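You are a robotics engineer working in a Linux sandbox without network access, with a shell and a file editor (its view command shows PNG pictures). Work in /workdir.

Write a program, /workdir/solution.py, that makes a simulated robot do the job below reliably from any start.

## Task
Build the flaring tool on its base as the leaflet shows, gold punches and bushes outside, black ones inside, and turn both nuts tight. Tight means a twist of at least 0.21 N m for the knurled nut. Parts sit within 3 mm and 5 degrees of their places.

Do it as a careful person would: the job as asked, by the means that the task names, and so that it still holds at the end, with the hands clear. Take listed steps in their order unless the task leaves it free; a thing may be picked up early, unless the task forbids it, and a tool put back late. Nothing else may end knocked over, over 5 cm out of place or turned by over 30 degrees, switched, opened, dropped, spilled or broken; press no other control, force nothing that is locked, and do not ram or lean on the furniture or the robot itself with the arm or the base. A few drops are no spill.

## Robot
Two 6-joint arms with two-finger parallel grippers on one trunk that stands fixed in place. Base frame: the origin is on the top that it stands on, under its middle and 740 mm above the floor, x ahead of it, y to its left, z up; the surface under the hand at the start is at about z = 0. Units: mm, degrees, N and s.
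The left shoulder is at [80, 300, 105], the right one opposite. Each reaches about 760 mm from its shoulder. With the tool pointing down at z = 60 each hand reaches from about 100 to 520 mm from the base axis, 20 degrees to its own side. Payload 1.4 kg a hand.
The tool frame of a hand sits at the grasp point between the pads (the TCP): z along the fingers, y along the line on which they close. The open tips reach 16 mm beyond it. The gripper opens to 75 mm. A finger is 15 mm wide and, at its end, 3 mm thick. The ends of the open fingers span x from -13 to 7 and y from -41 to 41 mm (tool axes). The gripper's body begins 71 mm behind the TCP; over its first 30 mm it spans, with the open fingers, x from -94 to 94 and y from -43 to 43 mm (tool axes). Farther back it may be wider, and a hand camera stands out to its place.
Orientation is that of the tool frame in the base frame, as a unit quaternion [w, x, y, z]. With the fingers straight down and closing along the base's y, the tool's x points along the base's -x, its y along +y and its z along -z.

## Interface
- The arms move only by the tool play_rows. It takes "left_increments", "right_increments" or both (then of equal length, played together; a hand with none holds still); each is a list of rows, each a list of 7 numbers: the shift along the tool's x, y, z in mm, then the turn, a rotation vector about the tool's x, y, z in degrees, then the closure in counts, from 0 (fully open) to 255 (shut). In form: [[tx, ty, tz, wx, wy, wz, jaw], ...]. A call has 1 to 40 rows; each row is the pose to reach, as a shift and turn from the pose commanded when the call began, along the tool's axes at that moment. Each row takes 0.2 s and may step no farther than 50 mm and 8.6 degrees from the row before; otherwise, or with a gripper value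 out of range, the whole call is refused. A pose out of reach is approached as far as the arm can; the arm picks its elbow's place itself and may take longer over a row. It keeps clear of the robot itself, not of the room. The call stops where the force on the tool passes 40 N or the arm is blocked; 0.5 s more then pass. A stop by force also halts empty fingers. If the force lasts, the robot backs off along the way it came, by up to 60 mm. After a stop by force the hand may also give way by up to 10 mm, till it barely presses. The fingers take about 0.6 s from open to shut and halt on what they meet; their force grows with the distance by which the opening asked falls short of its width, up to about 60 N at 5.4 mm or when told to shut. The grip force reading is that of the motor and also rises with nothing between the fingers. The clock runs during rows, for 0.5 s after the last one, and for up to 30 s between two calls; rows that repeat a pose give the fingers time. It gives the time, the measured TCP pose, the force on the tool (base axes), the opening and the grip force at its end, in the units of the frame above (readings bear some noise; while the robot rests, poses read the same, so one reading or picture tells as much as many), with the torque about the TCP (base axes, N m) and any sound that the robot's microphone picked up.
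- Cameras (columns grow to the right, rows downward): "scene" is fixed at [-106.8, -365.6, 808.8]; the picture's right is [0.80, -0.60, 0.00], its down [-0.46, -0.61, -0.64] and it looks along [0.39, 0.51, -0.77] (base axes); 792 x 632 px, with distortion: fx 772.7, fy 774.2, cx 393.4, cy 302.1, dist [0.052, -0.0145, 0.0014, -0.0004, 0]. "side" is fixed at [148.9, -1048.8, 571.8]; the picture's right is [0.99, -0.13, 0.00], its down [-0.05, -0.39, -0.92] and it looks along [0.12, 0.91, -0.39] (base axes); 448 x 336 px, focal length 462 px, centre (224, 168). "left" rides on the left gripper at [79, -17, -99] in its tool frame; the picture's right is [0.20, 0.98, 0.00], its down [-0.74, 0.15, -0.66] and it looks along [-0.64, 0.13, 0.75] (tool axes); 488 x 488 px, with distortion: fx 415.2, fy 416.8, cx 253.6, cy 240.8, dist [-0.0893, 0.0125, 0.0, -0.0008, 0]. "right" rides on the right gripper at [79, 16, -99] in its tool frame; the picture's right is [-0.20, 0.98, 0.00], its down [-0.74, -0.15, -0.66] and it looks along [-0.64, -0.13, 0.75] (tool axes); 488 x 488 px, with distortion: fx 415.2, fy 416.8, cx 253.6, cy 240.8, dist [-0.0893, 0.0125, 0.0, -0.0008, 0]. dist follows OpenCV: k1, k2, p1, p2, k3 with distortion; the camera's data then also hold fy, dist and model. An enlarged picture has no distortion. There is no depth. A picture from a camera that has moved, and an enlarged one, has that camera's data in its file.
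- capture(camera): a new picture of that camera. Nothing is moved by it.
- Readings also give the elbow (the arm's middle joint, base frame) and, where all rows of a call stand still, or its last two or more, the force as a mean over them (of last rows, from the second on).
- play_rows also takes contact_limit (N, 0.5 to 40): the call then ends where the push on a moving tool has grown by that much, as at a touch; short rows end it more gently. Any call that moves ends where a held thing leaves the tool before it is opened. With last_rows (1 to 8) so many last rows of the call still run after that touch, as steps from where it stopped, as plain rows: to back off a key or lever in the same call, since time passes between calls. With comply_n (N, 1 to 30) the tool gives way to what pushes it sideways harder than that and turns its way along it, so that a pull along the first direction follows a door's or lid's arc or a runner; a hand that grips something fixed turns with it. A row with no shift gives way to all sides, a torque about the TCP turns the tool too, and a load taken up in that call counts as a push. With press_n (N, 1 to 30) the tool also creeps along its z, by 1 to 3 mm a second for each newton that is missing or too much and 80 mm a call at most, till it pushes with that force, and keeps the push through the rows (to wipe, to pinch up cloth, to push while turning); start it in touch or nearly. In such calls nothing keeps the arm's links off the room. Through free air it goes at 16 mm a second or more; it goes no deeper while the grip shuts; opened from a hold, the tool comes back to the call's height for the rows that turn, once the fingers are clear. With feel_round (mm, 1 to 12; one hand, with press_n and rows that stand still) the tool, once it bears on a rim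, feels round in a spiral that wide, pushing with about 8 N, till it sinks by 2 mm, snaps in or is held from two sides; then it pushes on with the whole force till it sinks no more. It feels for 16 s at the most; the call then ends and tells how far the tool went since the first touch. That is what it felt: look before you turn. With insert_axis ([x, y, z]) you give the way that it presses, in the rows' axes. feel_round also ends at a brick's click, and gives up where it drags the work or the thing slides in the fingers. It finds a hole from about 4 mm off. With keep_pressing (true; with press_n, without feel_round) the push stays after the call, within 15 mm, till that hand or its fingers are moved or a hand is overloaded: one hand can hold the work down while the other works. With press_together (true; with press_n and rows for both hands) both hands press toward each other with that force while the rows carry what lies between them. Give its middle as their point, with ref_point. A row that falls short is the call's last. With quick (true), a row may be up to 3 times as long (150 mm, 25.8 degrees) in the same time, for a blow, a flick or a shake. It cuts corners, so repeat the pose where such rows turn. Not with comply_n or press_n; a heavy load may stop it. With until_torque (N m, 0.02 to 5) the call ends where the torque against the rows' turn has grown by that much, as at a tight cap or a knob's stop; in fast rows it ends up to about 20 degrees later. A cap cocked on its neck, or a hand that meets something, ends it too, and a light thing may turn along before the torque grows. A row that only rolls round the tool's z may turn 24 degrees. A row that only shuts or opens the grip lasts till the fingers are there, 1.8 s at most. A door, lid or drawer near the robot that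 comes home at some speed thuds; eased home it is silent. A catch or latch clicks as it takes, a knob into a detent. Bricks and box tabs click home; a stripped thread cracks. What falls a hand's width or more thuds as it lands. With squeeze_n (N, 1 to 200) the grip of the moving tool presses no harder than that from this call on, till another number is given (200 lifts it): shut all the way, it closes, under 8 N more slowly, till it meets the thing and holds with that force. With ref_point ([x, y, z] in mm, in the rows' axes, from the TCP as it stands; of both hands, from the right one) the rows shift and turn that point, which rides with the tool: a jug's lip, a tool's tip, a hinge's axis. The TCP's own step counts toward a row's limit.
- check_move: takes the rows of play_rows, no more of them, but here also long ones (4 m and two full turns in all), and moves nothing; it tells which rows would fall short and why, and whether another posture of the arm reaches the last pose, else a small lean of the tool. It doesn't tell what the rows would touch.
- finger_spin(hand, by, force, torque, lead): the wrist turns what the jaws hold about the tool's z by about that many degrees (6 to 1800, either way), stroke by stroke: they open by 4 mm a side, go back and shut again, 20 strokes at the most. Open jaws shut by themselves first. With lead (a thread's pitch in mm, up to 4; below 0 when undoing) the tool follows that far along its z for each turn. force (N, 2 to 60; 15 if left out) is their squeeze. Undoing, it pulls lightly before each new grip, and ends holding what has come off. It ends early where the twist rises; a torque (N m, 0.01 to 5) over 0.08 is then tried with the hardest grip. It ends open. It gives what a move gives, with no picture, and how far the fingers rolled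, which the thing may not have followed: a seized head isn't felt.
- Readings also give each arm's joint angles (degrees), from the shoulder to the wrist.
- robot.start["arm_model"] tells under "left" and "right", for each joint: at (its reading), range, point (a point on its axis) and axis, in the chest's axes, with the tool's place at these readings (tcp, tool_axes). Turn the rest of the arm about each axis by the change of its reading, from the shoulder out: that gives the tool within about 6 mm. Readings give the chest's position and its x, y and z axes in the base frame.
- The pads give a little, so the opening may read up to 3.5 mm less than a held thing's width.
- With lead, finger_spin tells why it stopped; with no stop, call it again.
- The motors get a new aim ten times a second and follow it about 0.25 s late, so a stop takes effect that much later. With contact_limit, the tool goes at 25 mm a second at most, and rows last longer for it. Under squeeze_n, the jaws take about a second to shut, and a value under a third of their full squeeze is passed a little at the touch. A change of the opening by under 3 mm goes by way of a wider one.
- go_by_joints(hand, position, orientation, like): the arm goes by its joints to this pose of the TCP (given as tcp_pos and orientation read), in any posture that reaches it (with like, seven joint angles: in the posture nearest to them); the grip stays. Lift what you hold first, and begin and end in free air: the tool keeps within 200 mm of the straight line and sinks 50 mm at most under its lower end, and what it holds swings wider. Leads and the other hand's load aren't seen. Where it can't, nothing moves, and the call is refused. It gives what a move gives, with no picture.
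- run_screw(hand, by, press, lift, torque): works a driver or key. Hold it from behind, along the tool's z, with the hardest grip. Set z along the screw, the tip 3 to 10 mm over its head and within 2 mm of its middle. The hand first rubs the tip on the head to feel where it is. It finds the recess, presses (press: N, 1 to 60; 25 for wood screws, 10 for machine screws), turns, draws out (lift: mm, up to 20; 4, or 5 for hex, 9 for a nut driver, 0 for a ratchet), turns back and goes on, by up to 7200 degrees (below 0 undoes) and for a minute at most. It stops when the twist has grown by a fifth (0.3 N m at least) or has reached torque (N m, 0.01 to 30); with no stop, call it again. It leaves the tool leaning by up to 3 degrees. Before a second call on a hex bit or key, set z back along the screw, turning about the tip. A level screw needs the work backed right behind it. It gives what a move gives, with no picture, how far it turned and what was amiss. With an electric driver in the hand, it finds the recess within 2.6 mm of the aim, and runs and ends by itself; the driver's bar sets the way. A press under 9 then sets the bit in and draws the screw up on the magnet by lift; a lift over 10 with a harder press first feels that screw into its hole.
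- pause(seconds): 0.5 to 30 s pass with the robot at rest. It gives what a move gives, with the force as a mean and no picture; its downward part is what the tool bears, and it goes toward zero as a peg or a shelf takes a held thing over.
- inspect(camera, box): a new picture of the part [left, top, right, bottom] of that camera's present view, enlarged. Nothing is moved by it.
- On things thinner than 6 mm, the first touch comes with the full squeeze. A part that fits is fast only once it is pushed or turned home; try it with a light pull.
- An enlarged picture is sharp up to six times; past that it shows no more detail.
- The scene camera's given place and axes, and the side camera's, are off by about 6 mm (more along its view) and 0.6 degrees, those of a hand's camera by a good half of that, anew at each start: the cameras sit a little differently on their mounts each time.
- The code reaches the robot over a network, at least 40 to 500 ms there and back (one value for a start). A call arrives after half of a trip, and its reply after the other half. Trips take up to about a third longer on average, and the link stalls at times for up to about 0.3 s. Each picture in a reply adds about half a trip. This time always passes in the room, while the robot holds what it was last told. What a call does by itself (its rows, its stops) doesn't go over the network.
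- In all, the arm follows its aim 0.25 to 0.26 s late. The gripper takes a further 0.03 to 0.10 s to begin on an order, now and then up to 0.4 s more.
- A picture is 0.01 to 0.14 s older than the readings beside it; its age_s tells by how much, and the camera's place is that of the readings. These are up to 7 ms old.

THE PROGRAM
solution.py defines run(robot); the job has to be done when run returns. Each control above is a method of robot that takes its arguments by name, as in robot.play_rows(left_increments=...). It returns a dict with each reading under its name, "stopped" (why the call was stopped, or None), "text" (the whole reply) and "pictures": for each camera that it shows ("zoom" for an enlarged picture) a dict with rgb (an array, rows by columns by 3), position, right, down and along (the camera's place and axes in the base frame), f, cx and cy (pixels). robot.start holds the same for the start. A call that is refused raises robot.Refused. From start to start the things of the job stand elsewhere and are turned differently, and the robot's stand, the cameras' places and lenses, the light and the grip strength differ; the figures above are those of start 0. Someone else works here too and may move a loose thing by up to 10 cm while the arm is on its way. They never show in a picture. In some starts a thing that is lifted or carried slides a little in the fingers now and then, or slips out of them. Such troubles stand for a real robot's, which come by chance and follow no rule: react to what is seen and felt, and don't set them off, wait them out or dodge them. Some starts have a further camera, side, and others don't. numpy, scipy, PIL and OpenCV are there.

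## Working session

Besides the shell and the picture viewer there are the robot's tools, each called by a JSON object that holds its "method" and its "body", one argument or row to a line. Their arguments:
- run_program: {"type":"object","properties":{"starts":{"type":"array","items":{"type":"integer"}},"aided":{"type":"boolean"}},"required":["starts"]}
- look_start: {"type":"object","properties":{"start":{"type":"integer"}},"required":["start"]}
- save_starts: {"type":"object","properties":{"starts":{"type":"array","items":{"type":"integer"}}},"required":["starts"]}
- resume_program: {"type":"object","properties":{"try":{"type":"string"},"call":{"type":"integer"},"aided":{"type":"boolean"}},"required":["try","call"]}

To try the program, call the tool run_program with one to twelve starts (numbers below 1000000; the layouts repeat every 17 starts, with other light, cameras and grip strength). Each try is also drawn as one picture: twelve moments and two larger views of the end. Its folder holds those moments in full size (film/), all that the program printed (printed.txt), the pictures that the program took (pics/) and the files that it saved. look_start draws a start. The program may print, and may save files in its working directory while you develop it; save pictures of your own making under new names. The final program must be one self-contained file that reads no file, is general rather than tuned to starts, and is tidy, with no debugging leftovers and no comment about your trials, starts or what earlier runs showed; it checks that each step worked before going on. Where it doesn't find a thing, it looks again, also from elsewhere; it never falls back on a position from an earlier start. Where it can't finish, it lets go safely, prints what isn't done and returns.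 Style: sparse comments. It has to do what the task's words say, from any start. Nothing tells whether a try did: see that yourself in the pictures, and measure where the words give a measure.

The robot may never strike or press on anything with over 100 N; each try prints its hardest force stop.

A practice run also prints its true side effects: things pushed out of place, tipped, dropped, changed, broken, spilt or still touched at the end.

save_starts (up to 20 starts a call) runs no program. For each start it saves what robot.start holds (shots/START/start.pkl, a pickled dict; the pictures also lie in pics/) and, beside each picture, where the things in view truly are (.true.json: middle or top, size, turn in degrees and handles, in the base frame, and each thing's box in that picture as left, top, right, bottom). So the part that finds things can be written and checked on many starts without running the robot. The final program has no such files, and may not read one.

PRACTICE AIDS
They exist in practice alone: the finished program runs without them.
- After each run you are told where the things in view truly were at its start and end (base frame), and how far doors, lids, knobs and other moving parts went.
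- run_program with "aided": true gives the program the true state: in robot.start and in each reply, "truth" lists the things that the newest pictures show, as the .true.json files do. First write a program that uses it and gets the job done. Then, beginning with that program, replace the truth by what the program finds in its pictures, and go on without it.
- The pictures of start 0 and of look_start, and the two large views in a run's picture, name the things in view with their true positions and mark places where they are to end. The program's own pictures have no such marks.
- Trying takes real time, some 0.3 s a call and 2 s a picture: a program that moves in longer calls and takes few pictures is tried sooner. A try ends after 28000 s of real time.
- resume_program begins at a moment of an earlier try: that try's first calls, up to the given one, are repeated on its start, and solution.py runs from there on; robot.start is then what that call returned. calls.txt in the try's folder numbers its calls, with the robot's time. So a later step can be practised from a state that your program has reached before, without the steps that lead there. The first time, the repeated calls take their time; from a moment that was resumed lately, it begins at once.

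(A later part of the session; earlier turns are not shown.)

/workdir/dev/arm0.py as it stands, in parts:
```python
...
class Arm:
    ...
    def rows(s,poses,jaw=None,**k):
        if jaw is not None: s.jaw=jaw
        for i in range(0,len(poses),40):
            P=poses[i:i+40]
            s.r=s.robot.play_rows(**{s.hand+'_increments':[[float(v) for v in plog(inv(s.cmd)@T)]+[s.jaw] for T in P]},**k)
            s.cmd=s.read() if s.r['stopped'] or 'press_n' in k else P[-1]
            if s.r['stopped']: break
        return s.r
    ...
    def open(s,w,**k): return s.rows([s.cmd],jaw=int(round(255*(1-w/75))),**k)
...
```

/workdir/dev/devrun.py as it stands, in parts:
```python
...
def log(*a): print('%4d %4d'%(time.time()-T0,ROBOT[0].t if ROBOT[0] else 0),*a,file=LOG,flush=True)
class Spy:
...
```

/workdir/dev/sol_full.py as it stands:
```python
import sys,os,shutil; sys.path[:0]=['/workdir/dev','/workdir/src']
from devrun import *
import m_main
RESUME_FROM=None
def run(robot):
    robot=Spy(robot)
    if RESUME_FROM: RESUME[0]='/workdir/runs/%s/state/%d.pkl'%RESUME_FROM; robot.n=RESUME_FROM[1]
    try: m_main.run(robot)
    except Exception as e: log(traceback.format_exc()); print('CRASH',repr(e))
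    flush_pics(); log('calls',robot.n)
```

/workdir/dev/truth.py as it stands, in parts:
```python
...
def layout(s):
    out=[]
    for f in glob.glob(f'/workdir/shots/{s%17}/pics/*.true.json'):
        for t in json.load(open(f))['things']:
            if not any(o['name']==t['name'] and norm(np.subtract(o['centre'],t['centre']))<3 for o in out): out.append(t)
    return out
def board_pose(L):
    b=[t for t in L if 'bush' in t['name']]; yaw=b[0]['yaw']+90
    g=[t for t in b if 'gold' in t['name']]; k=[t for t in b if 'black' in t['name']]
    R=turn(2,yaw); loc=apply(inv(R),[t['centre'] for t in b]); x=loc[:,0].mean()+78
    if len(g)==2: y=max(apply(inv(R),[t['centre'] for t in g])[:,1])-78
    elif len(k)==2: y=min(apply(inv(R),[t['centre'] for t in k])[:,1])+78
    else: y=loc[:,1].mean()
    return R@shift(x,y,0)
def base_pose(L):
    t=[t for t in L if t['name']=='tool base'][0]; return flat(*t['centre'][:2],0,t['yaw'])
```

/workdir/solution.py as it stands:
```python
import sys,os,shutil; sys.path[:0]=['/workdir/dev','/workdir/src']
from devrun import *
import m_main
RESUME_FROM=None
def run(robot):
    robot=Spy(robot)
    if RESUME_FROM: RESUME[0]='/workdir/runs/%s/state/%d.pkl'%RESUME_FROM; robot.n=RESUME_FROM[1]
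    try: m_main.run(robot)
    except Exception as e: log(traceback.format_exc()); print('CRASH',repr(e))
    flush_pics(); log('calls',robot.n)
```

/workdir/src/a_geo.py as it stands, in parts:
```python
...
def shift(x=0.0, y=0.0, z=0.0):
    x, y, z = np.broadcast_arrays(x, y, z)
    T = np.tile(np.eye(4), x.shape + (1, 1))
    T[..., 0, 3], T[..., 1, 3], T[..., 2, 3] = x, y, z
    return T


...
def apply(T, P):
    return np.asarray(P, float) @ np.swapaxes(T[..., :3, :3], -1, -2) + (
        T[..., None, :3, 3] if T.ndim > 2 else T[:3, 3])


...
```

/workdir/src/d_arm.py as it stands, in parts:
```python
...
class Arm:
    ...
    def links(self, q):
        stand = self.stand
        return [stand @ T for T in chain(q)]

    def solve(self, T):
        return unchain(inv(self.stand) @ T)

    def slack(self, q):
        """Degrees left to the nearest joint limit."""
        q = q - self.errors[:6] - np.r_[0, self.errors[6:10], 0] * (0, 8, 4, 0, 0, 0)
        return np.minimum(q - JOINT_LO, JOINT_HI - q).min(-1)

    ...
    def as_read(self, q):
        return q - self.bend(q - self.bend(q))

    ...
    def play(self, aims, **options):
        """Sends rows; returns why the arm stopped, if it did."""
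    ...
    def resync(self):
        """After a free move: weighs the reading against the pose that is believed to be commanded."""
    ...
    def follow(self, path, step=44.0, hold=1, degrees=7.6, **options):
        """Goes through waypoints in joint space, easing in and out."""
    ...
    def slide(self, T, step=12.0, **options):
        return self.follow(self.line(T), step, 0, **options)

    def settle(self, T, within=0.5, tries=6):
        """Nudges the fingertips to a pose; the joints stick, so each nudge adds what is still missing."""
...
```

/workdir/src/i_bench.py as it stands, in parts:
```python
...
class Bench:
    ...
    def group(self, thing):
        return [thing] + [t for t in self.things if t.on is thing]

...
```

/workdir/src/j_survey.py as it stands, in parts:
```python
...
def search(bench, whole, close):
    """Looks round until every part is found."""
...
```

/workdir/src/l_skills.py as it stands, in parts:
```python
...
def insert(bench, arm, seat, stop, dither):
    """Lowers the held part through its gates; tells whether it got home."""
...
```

```bash
cd /workdir; cat > /tmp/d.py <<'E'
import re,sys,numpy as np
for s in (35,36,37,42,48):
    print('==',s); cur=None; rows={}
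    for l in open(f'/workdir/runs/029_start{s}/log.txt'):
        m=re.match(r'\s*(\d+)\s+(\d+) == (.*?) (left|right) ',l)
        if m: cur=(m.group(1),m.group(3),m.group(4)[0]); rows[cur]=[None,[],0]
        if 'STOP' in l and cur: rows[cur][2]+=1
        m=re.search(r'place \S+ \S+ \[(.*?)\]',l)
        if m: rows[cur][0]=np.array(m.group(1).split(),float)
        m=re.search(r'(probe|home) \[(.*?)\]',l)
        if m:
            v=np.array(m.group(2).split(),float)
            if v[2]<2.6: rows[cur][1].append(v)
    for k,(q,v,n) in rows.items():
        if v: print('%-14s %s'%k[1:],q.round().astype(int),np.mean(v,0).round(1),len(v),'stops',n)
E
python3 /tmp/d.py
```

```text
== 35
dowel          l [-65  27  91  62   1 -87] [1.9 0.6 2. ] 2 stops 0
dowel          l [-66  39  72  70   1  93] [1.5 0.6 2. ] 2 stops 0
die plate      r [ 51   6 117  52   8  59] [-0.  -0.4 -1.6] 2 stops 0
black bush     l [-67  26  88  52   1   2] [ 1.5 -1.   2.4] 2 stops 0
black bush     l [-64  29  83  54  -3 -10] [ 1.1 -0.9  1.6] 1 stops 0
gold bush      l [-68  29  84  60  -4 -30] [ 1.3 -0.1  1.1] 1 stops 0
gold bush      l [-62  34  76  62 -10 -52] [1.3 0.8 2.1] 1 stops 0
collar         l [-75  15 107  39   3   8] [0.9 0.5 0.6] 3 stops 0
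collar         l [-57  34  80  46  -1  -4] [0.1 0.9 0.5] 3 stops 0
spring         l [-74  10 109  37  11  23] [0.9 0.3 0.7] 3 stops 0
spring         l [-58  24  93  32  -2  -4] [0.2 0.3 0.8] 3 stops 0
punch plate    r [  71   -4  119   63   10 -101] [-2.4 -0.9 -1.4] 3 stops 1
black punch    l [-43  23 106  46  50 -97] [2.1 0.  0.1] 7 stops 0
black punch    l [-48   2 135 -17  46  22] [1.5 0.1 0.2] 6 stops 0
gold punch     l [-39  31  94  54  51 -91] [ 1.4 -0.3  1.3] 5 stops 0
gold punch     l [-52   0 152 -47  46  10] [ 0.7  0.5 -0.8] 5 stops 2
backing plate  r [  67   -4  114   67    9 -105] [-1.9 -0.6 -0.4] 3 stops 0
nut            l [-75  12  90  58   4   8] [ 0.6  0.8 -0.1] 2 stops 0
nut            l [-58  28  70  57  -2  -4] [-0.8  0.7 -0.1] 2 stops 2
== 36
dowel          l [-59  10 113  57   0 -43] [0.  0.3 0.8] 2 stops 0
dowel          l [-59  10 117  56 -10  77] [-0.2 -0.3  0.2] 2 stops 0
die plate      r [67 28 88 52  8 37] [-0.  -0.6 -1. ] 2 stops 0
black bush     l [-57   3 117  50   1   4] [ 1.5 -0.7  0.3] 2 stops 0
black bush     l [-54   4 116  57   9  66] [ 0.2 -1.1  0. ] 2 stops 0
gold bush      l [-58   3 117  55  -7 -57] [-0.  -0.2  0.2] 2 stops 0
gold bush      l [-50   5 116  57   9  70] [ 0.5 -0.2  0.6] 2 stops 0
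collar         l [-52   1 128  50  16 -97] [ 0.2  0.6 -0. ] 3 stops 0
collar         l [-21   5 124  50  15 -95] [-0.2  0.4  0.3] 3 stops 0
spring         l [-70 -11 130  36   3   5] [-0.2  0.4 -0.1] 3 stops 0
spring         l [-38  -6 127  34   4   7] [ 1.1 -0.3  0.2] 3 stops 0
punch plate    r [68 23 85 56 12 38] [-0.6 -0.7 -0.7] 3 stops 0
gold punch     l [-68 -16 132  40 -44 -58] [ 0.4  0.9 -0.2] 9 stops 6
gold punch     r [ 46  20 106  52 -46  92] [ 2.9 -1.1 -1.9] 3 stops 0
black punch    r [ 48  22  96  59 -35  95] [ 2.  -1.3 -0.9] 3 stops 0
black punch    r [ 42  32  96  55 -56  87] [ 2.1 -0.9 -0.4] 5 stops 0
backing plate  r [62 25 78 63 -4 35] [ 2.1 -1.6 -1.3] 3 stops 0
nut            l [-70  -8 111  58   3   6] [-0.4  1.4  0.7] 2 stops 0
nut            l [-39  -4 108  57  -2  -8] [-1.6  0.3  0.8] 2 stops 2
== 37
dowel          l [-62  22  98  60   0 -53] [0.  0.4 0.7] 2 stops 0
dowel          l [-60  19 102  59   0  72] [-0.5 -0.3 -0.6] 2 stops 0
die plate      r [ 62  19 101  52   4  27] [-1.7  0.1  0.2] 2 stops 0
black bush     l [-57  23  94  64   1 -46] [ 0.2  0.4 -0.1] 2 stops 0
black bush     l [-53  23  94  64   1 -43] [ 0.   0.2 -1. ] 2 stops 0
gold bush      l [-58  16 104  61   1 -93] [ 0.   0.2 -0. ] 2 stops 0
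gold bush      l [-57  16 102  57   8  58] [-0.  -0.4 -1.1] 2 stops 0
collar         l [-59  18 109  53  16 -94] [ 0.3  0.6 -1.2] 3 stops 0
collar         l [-32  14 114  51  15 -96] [-0.6  0.4 -0.5] 3 stops 0
spring         l [-74  10 109  41   0  -3] [-0.1  1.  -1.3] 3 stops 0
spring         l [-47   8 112  41  -2  -7] [-0.1  1.  -1.4] 3 stops 0
punch plate    l [-70  16  93  71  -3  76] [-1.1  0.5 -1.7] 3 stops 0
black punch    r [ 32  17 121  46 -61  84] [-1.3  0.7  1.1] 7 stops 0
black punch    l [-42  -8 128  28  42  46] [ 0.1  0.6 -0.5] 4 stops 0
gold punch     l [-94   6 124  43 -44  99] [ 1.1  0.7 -0. ] 5 stops 0
gold punch     l [-39  -7 126  31  42  50] [0.1 0.5 0.1] 3 stops 0
backing plate  r [63 12 94 60  7 27] [ 0.4  0.6 -0.3] 3 stops 0
nut            l [-73  18  82  70   0  -3] [0.2 2.  1.6] 2 stops 0
nut            l [-47  15  87  69  -1  -6] [-0.5  0.9  0.4] 2 stops 2
== 42
dowel          l [-69  34  80  65  -4  95] [ 0.1 -0.4  1.6] 2 stops 0
dowel          l [-64  21 100  58   6 -95] [-0.2  0.4  0.9] 2 stops 0
die plate      r [ 54   4 118  54   8  67] [ 0.2 -0.6 -0.4] 2 stops 0
black bush     l [-65  25  90  52  -1  -6] [ 0.9 -0.6  0.6] 2 stops 0
black bush     l [-68  23  93  50  -2  -9] [ 0. -1.  1.] 2 stops 0
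gold bush      l [-63  31  80  60 -10 -49] [-0.6 -0.3  1.1] 1 stops 0
gold bush      l [-71  21  95  51  -6 -26] [ 0.1 -0.2  1.4] 2 stops 0
collar         l [-77  12 111  38   0  -3] [-0.2  0.1  0.4] 3 stops 0
collar         l [-58  32  84  45   1   0] [-0.5  0.2  0.5] 3 stops 0
spring         l [-58  22  96  32   1   0] [-0.2  0.3  0.2] 3 stops 0
spring         l [-76   6 114  35   6  12] [0.  0.  0.4] 3 stops 0
punch plate    r [ 71  -2 118  62  10 -95] [-2.6 -0.6 -0. ] 2 stops 1
black punch    l [-53   4 116  23  37  38] [1.9 1.9 0.6] 4 stops 0
gold punch     l [-45   6 130  -9  54  30] [1.9 1.9 0. ] 4 stops 0
gold punch     l [-49  18 103  58  37 -96] [1.6 0.5 1.4] 3 stops 0
black punch    l [-90  12 114  42 -37 108] [1.8 0.1 0.3] 7 stops 0
backing plate  r [ 74  -2 115  66  14 -92] [-2.6 -0.9 -1. ] 3 stops 0
nut            l [-58  19  84  48   1   0] [-0.2  1.1  0.4] 2 stops 0
nut            l [-75   4 100  52   7  12] [0.4 1.5 0.9] 2 stops 2
== 48
dowel          l [-61  15 108  58   1 -49] [-0.4 -0.3  1.4] 2 stops 0
dowel          l [-56  11 113  57   1  76] [0.2 0.4 0.8] 2 stops 0
die plate      r [65 27 90 55  5 32] [-0.2 -0.5 -0.8] 2 stops 0
black bush     l [-54  14 106  61   1 -42] [0.8 0.8 0.2] 2 stops 0
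black bush     l [-50  15 105  61   0 -38] [-0.4  0.1  0.8] 2 stops 0
gold bush      l [-55   8 113  60   1 -88] [-0.5  0.4  0.6] 2 stops 0
gold bush      l [-60   8 113  60   1  87] [-0.5  0.9  0.5] 2 stops 0
collar         l [-56  10 118  52  16 -89] [ 0.1  0.8 -0.4] 3 stops 0
collar         l [-25  10 119  53  16 -88] [-0.2  0.6  0.2] 3 stops 0
spring         l [-73   1 119  41   1  -1] [ 0.5  1.  -0.2] 3 stops 0
spring         l [-42   0 119  41   1  -1] [ 0.2  0.6 -0.4] 3 stops 0
punch plate    r [66 22 87 59  8 33] [-0.9 -0.5 -0.3] 3 stops 0
gold punch     l [-82 -21 156  -7 -65 -36] [ 0.1  0.6 -0.2] 6 stops 0
black punch    l [-29 -18 153  -1  68  40] [-0.2  0.1  0.2] 5 stops 1
black punch    l [-87 -18 150   7 -67 -47] [-0.9  0.6 -0.8] 5 stops 2
gold punch     l [-46  -8 123  47  42  63] [-1.2  1.   0.9] 4 stops 0
backing plate  r [68 18 88 58 10 33] [-2.6 -0.6 -0.6] 3 stops 0
nut            l [-72   8  95  67   1   0] [-0.4  1.5  0.4] 2 stops 0
nut            l [-42   8  96  67   1   0] [-0.7  0.8  0.5] 2 stops 2
```

```bash
cd /workdir; python3 - <<'E'
import sys; sys.path.insert(0,'dev')
from truth import *
for s in range(17):
    L=layout(s); print(s,base_pose(L)[:2,3].round(),board_pose(L)[:2,3].round())
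E
cp solution.py dev/sol_full.py
cat > dev/sol_servo.py <<'E'
import sys,os; sys.path[:0]=['/workdir/dev','/workdir/src']
from devrun import *
from m_main import *
POST_=[(-43,23,106,46,50,-97),(-48,2,135,-17,46,22),(-53,4,116,23,37,38),(-70,12,114,42,-37,108),(-45,-8,128,28,42,46),(-57,10,100,60,1,-46)]
def run(robot):
    robot=Spy(robot); b=Bench(robot); arm=b.arms[0]; b.screens=[]
    try:
        arm.follow([arm.rest]); arm.resync()
        for q in POST_:
            T=shift(z=45)@arm.links(np.array(q,float))[-1]
            if arm.slack(arm.solve(shift(z=12)@T))<0: T=shift(z=-40)@T
            def tip(T): return apply(T,(0,0,16))-(0,0,0)
            def miss(h): return tip(arm.pose)-tip(shift(z=h)@T)
            def goal(h): return arm.as_read(arm.solve(shift(z=h)@T))
            arm.follow([arm.rest*(0,1,1,1,1,1)+(q[0],0,0,0,0,0),arm.solve(shift(z=10)@T)],hold=3)
            log('posture',q,tip(T),miss(10))
            for rep in range(2):
              for mode in 'ABCD':
                arm.slide(shift(*b.rng.normal(0,2,2),10)@T,6); out=[]
                if mode in 'AB':
                    arm.slide(shift(z=3)@T,4); out.append(miss(3)); arm.settle(shift(z=2)@T,0.5,4); out.append(miss(2))
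                    trim=(arm.aim-goal(2))*(mode=='B')
                    arm.play([goal(h)+trim for h in (0.5,-1)],contact_limit=16); out.append(miss(-1))
                    arm.play([goal(h)+trim for h in (-3,-5,-7)],contact_limit=16); out.append(miss(-7))
                else:
                    trim=np.zeros(6)
                    for h in (7,4.5,2.5,1,-1):
                        arm.play([goal(h)+trim]*(1 if mode=='C' else 2),contact_limit=16); out.append(miss(h))
                        if h>0: trim+=(0.6 if mode=='C' else 0.35)*(goal(h)-arm.read)
                    arm.play([goal(h)+trim for h in (-3,-5,-7)],contact_limit=16); out.append(miss(-7))
                log(mode,*out,'trim',trim.round(2))
    except Exception: log(traceback.format_exc())
E
cp dev/sol_servo.py solution.py
```

```text
0 [255. 111.] [395. 380.]
1 [ 467. -111.] [395. 130.]
2 [369. 121.] [379. 408.]
3 [436. 155.] [345. 430.]
4 [ 433. -166.] [322. 137.]
5 [280.  42.] [412. 269.]
6 [314.  98.] [345. 330.]
7 [457.  64.] [395. 380.]
8 [481. -73.] [415. 172.]
9 [387. 209.] [345. 430.]
10 [361. 112.] [395. 380.]
11 [484. -95.] [375. 203.]
12 [467. -40.] [377. 250.]
13 [ 514. -134.] [395. 180.]
14 [225.  53.] [379. 274.]
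15 [455. 166.] [238. 316.]
16 [255.  58.] [405. 382.]
```

{"method": "run_program", "body": {
  "starts": [13,30,1]
}}

```text
start 13: the program ran to its end; ended at 448 s after 352 calls; force stops 0; side effects: none; picture: runs/030_start13/film.png
truly, at the start (base frame, mm): tool base middle [514.0, -134.0, 58.0], turned -87.0 degrees; die plate middle [316.0, -498.0, 15.0], turned 129.0 degrees; punch plate middle [339.0, -180.0, 7.0], turned 28.0 degrees; backing plate middle [558.0, -479.0, 26.0], turned -100.0 degrees; gold die bush middle [317.0, 258.0, 34.0], turned -90.0 degrees; gold punch middle [210.0, 157.0, 5.0], turned -78.0 degrees; black die bush middle [317.0, 154.0, 34.0], turned -90.0 degrees; black punch middle [362.0, 5.0, 5.0], turned 87.0 degrees; black die bush middle [317.0, 102.0, 34.0], turned -90.0 degrees; black punch middle [506.0, 43.0, 5.0], turned 115.0 degrees; gold die bush middle [317.0, 206.0, 34.0], turned -90.0 degrees; gold punch middle [218.0, 339.0, 5.0], turned -34.0 degrees; dowel pin middle [406.0, 64.0, 20.0], turned -176.0 degrees; brass collar middle [421.0, 206.0, 40.0], turned -90.0 degrees; die spring middle [473.0, 206.0, 54.0], turned -90.0 degrees; dowel pin middle [523.0, 305.0, 20.0], turned -65.0 degrees
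truly, at the end (base frame, mm): tool base middle [514.0, -134.0, 58.0], turned -87.0 degrees; die plate middle [316.0, -498.0, 15.0], turned 129.0 degrees; punch plate middle [339.0, -180.0, 7.0], turned 28.0 degrees; backing plate middle [558.0, -479.0, 26.0], turned -100.0 degrees; gold die bush middle [317.0, 258.0, 34.0], turned -90.0 degrees; gold punch middle [210.0, 157.0, 5.0], turned -78.0 degrees; black punch middle [362.0, 5.0, 5.0], turned 87.0 degrees; black punch middle [506.0, 43.0, 5.0], turned 115.0 degrees; dowel pin middle [406.0, 64.0, 20.0], turned -176.0 degrees; brass collar middle [421.0, 206.0, 40.0], turned -90.0 degrees; die spring middle [473.0, 206.0, 54.0], turned -90.0 degrees; dowel pin middle [523.0, 305.0, 20.0], turned -65.0 degrees; brass collar middle [421.0, 154.0, 40.0], turned -90.0 degrees; die spring middle [473.0, 154.0, 54.0], turned -90.0 degrees; knurled nut middle [473.0, 258.0, 43.0], turned -90.0 degrees; knurled nut middle [473.0, 102.0, 43.0], turned -90.0 degrees

start 30: the program ran to its end; ended at 410 s after 341 calls; force stops 0; side effects: none; picture: runs/030_start30/film.png
truly, at the start (base frame, mm): tool base middle [514.0, -134.0, 58.0], turned -87.0 degrees; die plate middle [316.0, -498.0, 15.0], turned 129.0 degrees; punch plate middle [339.0, -180.0, 7.0], turned 28.0 degrees; backing plate middle [558.0, -479.0, 26.0], turned -100.0 degrees; gold die bush middle [317.0, 258.0, 34.0], turned -90.0 degrees; gold punch middle [210.0, 157.0, 5.0], turned -78.0 degrees; black die bush middle [317.0, 154.0, 34.0], turned -90.0 degrees; black punch middle [362.0, 5.0, 5.0], turned 87.0 degrees; black die bush middle [317.0, 102.0, 34.0], turned -90.0 degrees; black punch middle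 [506.0, 43.0, 5.0], turned 115.0 degrees; gold die bush middle [317.0, 206.0, 34.0], turned -90.0 degrees; gold punch middle [218.0, 339.0, 5.0], turned -34.0 degrees; dowel pin middle [406.0, 64.0, 20.0], turned -176.0 degrees; brass collar middle [421.0, 206.0, 40.0], turned -90.0 degrees; die spring middle [473.0, 206.0, 54.0], turned -90.0 degrees; dowel pin middle [523.0, 305.0, 20.0], turned -65.0 degrees
truly, at the end (base frame, mm): tool base middle [514.0, -134.0, 58.0], turned -87.0 degrees; die plate middle [316.0, -498.0, 15.0], turned 129.0 degrees; punch plate middle [339.0, -180.0, 7.0], turned 28.0 degrees; backing plate middle [558.0, -479.0, 26.0], turned -100.0 degrees; gold die bush middle [317.0, 258.0, 34.0], turned -90.0 degrees; gold punch middle [210.0, 157.0, 5.0], turned -78.0 degrees; black die bush middle [317.0, 154.0, 34.0], turned -90.0 degrees; black punch middle [362.0, 5.0, 5.0], turned 87.0 degrees; black punch middle [506.0, 43.0, 5.0], turned 115.0 degrees; gold die bush middle [317.0, 206.0, 34.0], turned -90.0 degrees; gold punch middle [218.0, 339.0, 5.0], turned -34.0 degrees; brass collar middle [421.0, 206.0, 40.0], turned -90.0 degrees; die spring middle [473.0, 206.0, 54.0], turned -90.0 degrees; dowel pin middle [523.0, 305.0, 20.0], turned -65.0 degrees; brass collar middle [421.0, 154.0, 40.0], turned -90.0 degrees; die spring middle [473.0, 154.0, 54.0], turned -90.0 degrees

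start 1: the program ran to its end; ended at 413 s after 358 calls; force stops 0; side effects: none; picture: runs/030_start1/film.png
truly, at the start (base frame, mm): tool base middle [467.0, -111.0, 58.0], turned -120.0 degrees; die plate middle [336.0, -173.0, 7.0], turned 95.0 degrees; punch plate middle [165.0, -409.0, 13.0], turned -106.0 degrees; backing plate middle [393.0, -467.0, 26.0], turned -112.0 degrees; gold die bush middle [317.0, 208.0, 34.0], turned -90.0 degrees; gold punch middle [224.0, 9.0, 5.0], turned 161.0 degrees; black die bush middle [317.0, 104.0, 34.0], turned -90.0 degrees; black punch middle [192.0, 135.0, 5.0], turned 92.0 degrees; black die bush middle [317.0, 52.0, 34.0], turned -90.0 degrees; black punch middle [134.0, -6.0, 5.0], turned 150.0 degrees; gold die bush middle [317.0, 156.0, 34.0], turned -90.0 degrees; gold punch middle [493.0, 312.0, 5.0], turned 143.0 degrees; dowel pin middle [267.0, 268.0, 20.0], turned 91.0 degrees; brass collar middle [421.0, 156.0, 40.0], turned -90.0 degrees; die spring middle [473.0, 156.0, 54.0], turned -90.0 degrees; dowel pin middle [263.0, 59.0, 20.0], turned -21.0 degrees
truly, at the end (base frame, mm): tool base middle [467.0, -111.0, 58.0], turned -120.0 degrees; die plate middle [336.0, -173.0, 7.0], turned 95.0 degrees; punch plate middle [165.0, -409.0, 13.0], turned -106.0 degrees; backing plate middle [393.0, -467.0, 26.0], turned -112.0 degrees; gold punch middle [224.0, 9.0, 5.0], turned 161.0 degrees; black punch middle [192.0, 135.0, 5.0], turned 92.0 degrees; black die bush middle [317.0, 52.0, 34.0], turned -90.0 degrees; black punch middle [134.0, -6.0, 5.0], turned 150.0 degrees; gold punch middle [493.0, 312.0, 5.0], turned 143.0 degrees; dowel pin middle [267.0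, 268.0, 20.0], turned 91.0 degrees; brass collar middle [421.0, 156.0, 40.0], turned -90.0 degrees; die spring middle [473.0, 156.0, 54.0], turned -90.0 degrees; dowel pin middle [263.0, 59.0, 20.0], turned -21.0 degrees; brass collar middle [421.0, 104.0, 40.0], turned -90.0 degrees; die spring middle [473.0, 104.0, 54.0], turned -90.0 degrees; knurled nut middle [473.0, 208.0, 43.0], turned -90.0 degrees
```

```bash
cd /workdir; cut -c11-200 runs/030_start13/log.txt | head -38; cat > /tmp/s.py <<'E'
import re,glob,numpy as np,collections
R=collections.defaultdict(list)
for f in glob.glob('/workdir/runs/030_*/log.txt'):
    for l in open(f):
        m=re.match(r'\s*\d+\s+\d+ ([A-H]) (.*) trim',l)
        if m: R[m.group(1)].append([np.array(v.split(),float) for v in re.findall(r'\[(.*?)\]',m.group(2))])
for k,v in R.items():
    v=np.array(v); lat=np.hypot(v[...,0],v[...,1]); print(k,len(v),'mean',lat.mean(0).round(2),'p90',np.percentile(lat,90,0).round(2),'z',v[...,2].mean(0).round(1),v[...,2].std(0).round(1))
E
python3 /tmp/s.py
```

```text
posture (-43, 23, 106, 46, 50, -97) [216.3 -75.1 129.1] [-0.7  0.8 -0.5]
A [-0.3  0.7  0.2] [ 0.2 -0.4  0.8] [-0.9  0.1  0.6] [-1.5  0.1  1.4] trim [ 0.  0. -0.  0.  0.  0.]
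B [-1.  -0.5  0.8] [-0.2 -0.1 -0.6] [0.3 0.1 0.2] [0.2 0.  0.3] trim [ 0.2  0.4 -0.3  0.3  0.1  0.4]
C [-1.   0.4  0.9] [-0.   0.5  1.1] [-0.   0.  -0.2] [ 0.1  0.7 -0.5] [-0.6 -0.2  0.7] [-0.6 -0.3  0.3] trim [-0.1  0.4 -0.3  0.   0.  -0.1]
D [ 0.2  0.3 -0.7] [-0.8 -0.1 -0.2] [-1.3  0.5  0.6] [-0.4 -0.4  1.1] [-0.1  0.   0.8] [ 0.6 -0.1  0.5] trim [ 0.1  0.1 -0.1  0.  -0.  -0.2]
A [-0.6 -0.5  1.3] [-0.5  0.7 -1. ] [-0.1  0.4  1.9] [-0.4  0.7  1.9] trim [-0.  0. -0.  0. -0.  0.]
B [-0.9  0.2  1.1] [-0.1  0.2  0.1] [-0.1  0.1 -0. ] [-0.  -0.2  0.4] trim [ 0.   0.1  0.1 -0.2  0.  -0.1]
C [-0.  -1.1  1.3] [-1.   0.8  0.3] [0.2 0.2 0.9] [-0.3  0.5 -0.2] [ 0.1  0.3 -0.2] [-0.1 -0.1  0.3] trim [ 0.1  0.3 -0.1 -0.1  0.1  0.1]
D [-0.5 -0.1  0.3] [-0.7  1.   0.7] [-0.7  0.3  0.5] [-0.2  0.5  0.5] [0.4 0.2 0.8] [ 0.2 -0.1  0.9] trim [ 0.   0.4 -0.4  0.3  0.   0.1]
posture (-48, 2, 135, -17, 46, 22) [240.8 -79.7 134. ] [-1.5  0.9 -0.5]
A [-0.2  1.   1. ] [ 0.4 -0.2 -0.1] [-1.6  0.6 -0.6] [-0.9 -0.   1.1] trim [ 0. -0.  0. -0.  0. -0.]
B [-1.4  0.9  2.1] [-0.1 -0.4 -1.1] [ 0.9 -1.1  1.2] [ 0.9 -0.3  2.4] trim [-0.   0.1 -0.2 -0.3 -0.4 -0.3]
C [-1.3  0.2  0.7] [-0.9 -0.   0.9] [ 1.2 -0.5 -0.4] [ 0.4  0.1 -0.3] [-0.7 -0.2  0. ] [-0.2  0.5  0. ] trim [ 0.2  0.1  0.1 -0.4  0.3 -0.2]
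D [-0.5  0.8  1.1] [-0.6  0.3 -0.1] [-0.9 -0.3  0.5] [-0.3  0.1 -0.3] [ 0.   0.1 -0.6] [0.1 0.  0.5] trim [ 0.1  0.1  0.3 -0.8 -0.  -0.3]
A [-1.6  0.2  1.5] [ 1.1 -0.5 -0.5] [-1.8  0.6 -0.2] [-1.7  0.1  0.8] trim [ 0.  0.  0. -0.  0. -0.]
B [-0.9  0.2  0.8] [-0.   0.1  0.1] [ 0.1 -0.3  1.9] [ 0.7 -0.4  1.6] trim [ 0.1  0.2 -0.  -0.5  0.3 -0. ]
C [-1.2  0.3  1.3] [-0.1  0.7  0.1] [ 0.1 -0.2  0.6] [-0.6  0.5 -0.5] [-0.6 -0.1 -0.5] [-0.7 -0.4  0.4] trim [-0.   0.2 -0.  -0.2 -0.2  0. ]
D [-0.1  0.4  0.8] [-0.7  0.1  0.2] [ 0.1 -0.3 -0.2] [0.1 0.2 0.4] [-0.5  0.3 -0.1] [-0.5  0.7  0.5] trim [ 0.1  0.1  0.4 -0.8  0.2 -0. ]
posture (-53, 4, 116, 23, 37, 38) [227.  -68.  133.6] [-0.5  0.6 -0.8]
A [-0.9  1.5 -0.1] [ 0.  -0.1 -0.6] [-0.7  1.1 -0.4] [-0.2  0.9  0.1] trim [ 0.  0.  0. -0.  0. -0.]
B [-0.8  0.9  1.6] [ 0.9 -0.8 -0.1] [ 0.1  0.  -0. ] [-0.6  0.1  0.7] trim [ 0.3  0.2  0.  -0.3  0.3 -0.2]
C [-1.5  0.3  1.2] [-1.   1.1  1.2] [ 0.1  0.2 -0.4] [-0.4 -0.2 -0.6] [ 0.7  0.8 -0. ] [ 0.6  0.4 -0.3] trim [ 0.4  0.4 -0.1 -0.3  0.6  0.2]
D [-1.5  0.3  1.8] [-1.3  1.   1.1] [-1.4  0.6  0.8] [-0.6  0.5 -0.5] [-1.  -0.3  0.8] [-0.9 -0.1  1.4] trim [ 0.1  0.3 -0.1 -0.3 -0.2 -0.3]
A [-2.7  0.2  1.6] [ 0.4 -0.1 -0.4] [-1.9  0.1  1.3] [-2.   0.9  1.1] trim [ 0.  0. -0.  0.  0.  0.]
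B [-1.3  0.7  1.4] [-0.4 -0.6  1.2] [-0.7  0.3  1.6] [-0.5  0.5  1.1] trim [ 0.2  0.4 -0.2  0.1  0.3  0.2]
C [-1.1  0.1  1.1] [-1.1  0.6  0.1] [ 0.3 -0.1  0.3] [-1.  -0.3  1. ] [-0.3  0.4  0.4] [-0.3  1.7  0.2] trim [ 0.3  0.1  0.4 -0.7  0.2 -0.1]
D [-1.6  0.4  1.2] [-1.3  0.8  0.8] [-0.3  0.1  1.6] [-0.2  0.1  0.6] [-0.7  0.1  0.7] [-0.9  0.7  1. ] trim [ 0.1  0.2  0.2 -0.5 -0.  -0.1]
posture (-70, 12, 114, 42, -37, 108) [318.2   9.  125.7] [-2.3 -0.  -0.3]
A [-0.9  0.1  2.3] [ 0.3 -0.3  0.8] [-1.5  0.8  1.2] [-1.2  0.8  2.1] trim [ 0.  0. -0. -0.  0.  0.]
B [-1.3  1.2  2.1] [ 0.2 -0.8 -0.5] [ 0.4 -1.2 -0.7] [ 0.2 -1.7 -0. ] trim [ 0.1  0.8 -0.6  0.1  0.2 -0.3]
C [-1.5  0.6  2.7] [-0.8  0.8  1.5] [-0.3 -0.1 -0.5] [-0.1  0.1  0.2] [ 0.4  0.2 -0.7] [ 0.8 -0.7 -0.1] trim [ 0.3  0.3  0.1 -0.6  0.3  0.2]
D [-1.8  0.2  2.1] [-1.3  0.1  2.4] [-1.2  0.9  0.8] [-0.8  0.4  1.1] [-0.7 -0.2 -1.4] [-0.2 -0.2 -0.5] trim [ 0.3  0.5 -0.1 -0.3  0.1  0.3]
A [-2.2  0.6  1.6] [-0.2 -0.1 -0.7] [-1.1  0.2  1. ] [-0.4  0.1  2. ] trim [ 0.  0. -0. -0. -0.  0.]
B [-1.5  0.1  2.2] [ 0.2 -1.  -0.4] [ 0.3 -0.9  1.1] [ 0.1 -1.6  1.1] trim [ 0.1  0.5 -0.2 -0.3  0.   0.2]
C [-0.5 -0.8  1.7] [-0.9  0.3  0.1] [-0.4  0.5 -0.8] [-0.1  0.5  0.2] [-0.4  0.1  0.9] [-0.3  0.6  1.3] trim [ 0.1  0.3 -0.1 -0.1 -0.1 -0.1]
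D [-1.  -0.1  1.1] [-1.   0.4  2.1] [-1.1  0.5  1.7] [-1.2  0.1  1. ] [-0.   0.1 -0.1] [ 0.4 -0.5  1.1] trim [ 0.2  0.2  0.2 -0.6  0.   0. ]
posture (-45, -8, 128, 28, 42, 46) [217.6   3.1 129.2] [-0.4  1.4 -1. ]
A [-0.9  1.3 -0.4] [-0.1  0.2  0.3] [-0.7  1.1 -0.6] [-0.7  1.9  0.2] trim [ 0.  0.  0. -0.  0.  0.]
A 36 mean [1.26 0.52 1.04 1.22] p90 [2.04 0.98 1.89 2.01] z [ 0.  -0.3 -0.3  0.3] [1.2 0.6 1.  1.1]
B 36 mean [1.16 0.63 0.73 1.  ] p90 [1.78 1.17 1.23 1.69] z [ 0.1 -0.2  0.5  0.7] [1.3 0.8 0.8 1.1]
C 36 mean [1.1  1.03 0.66 0.64 0.67 0.76] p90 [1.61 1.55 1.31 1.06 1.02 1.32] z [ 0.3  0.2 -0.1 -0.2 -0.1  0.3] [1.3 0.8 0.8 0.7 0.7 0.7]
D 36 mean [1.14 1.03 0.96 0.61 0.7  0.69] p90 [1.88 1.61 1.61 0.93 1.17 1.14] z [ 0.2  0.3  0.2  0.2 -0.2  0.2] [1.2 1.  0.7 0.6 0.8 0.9]
```

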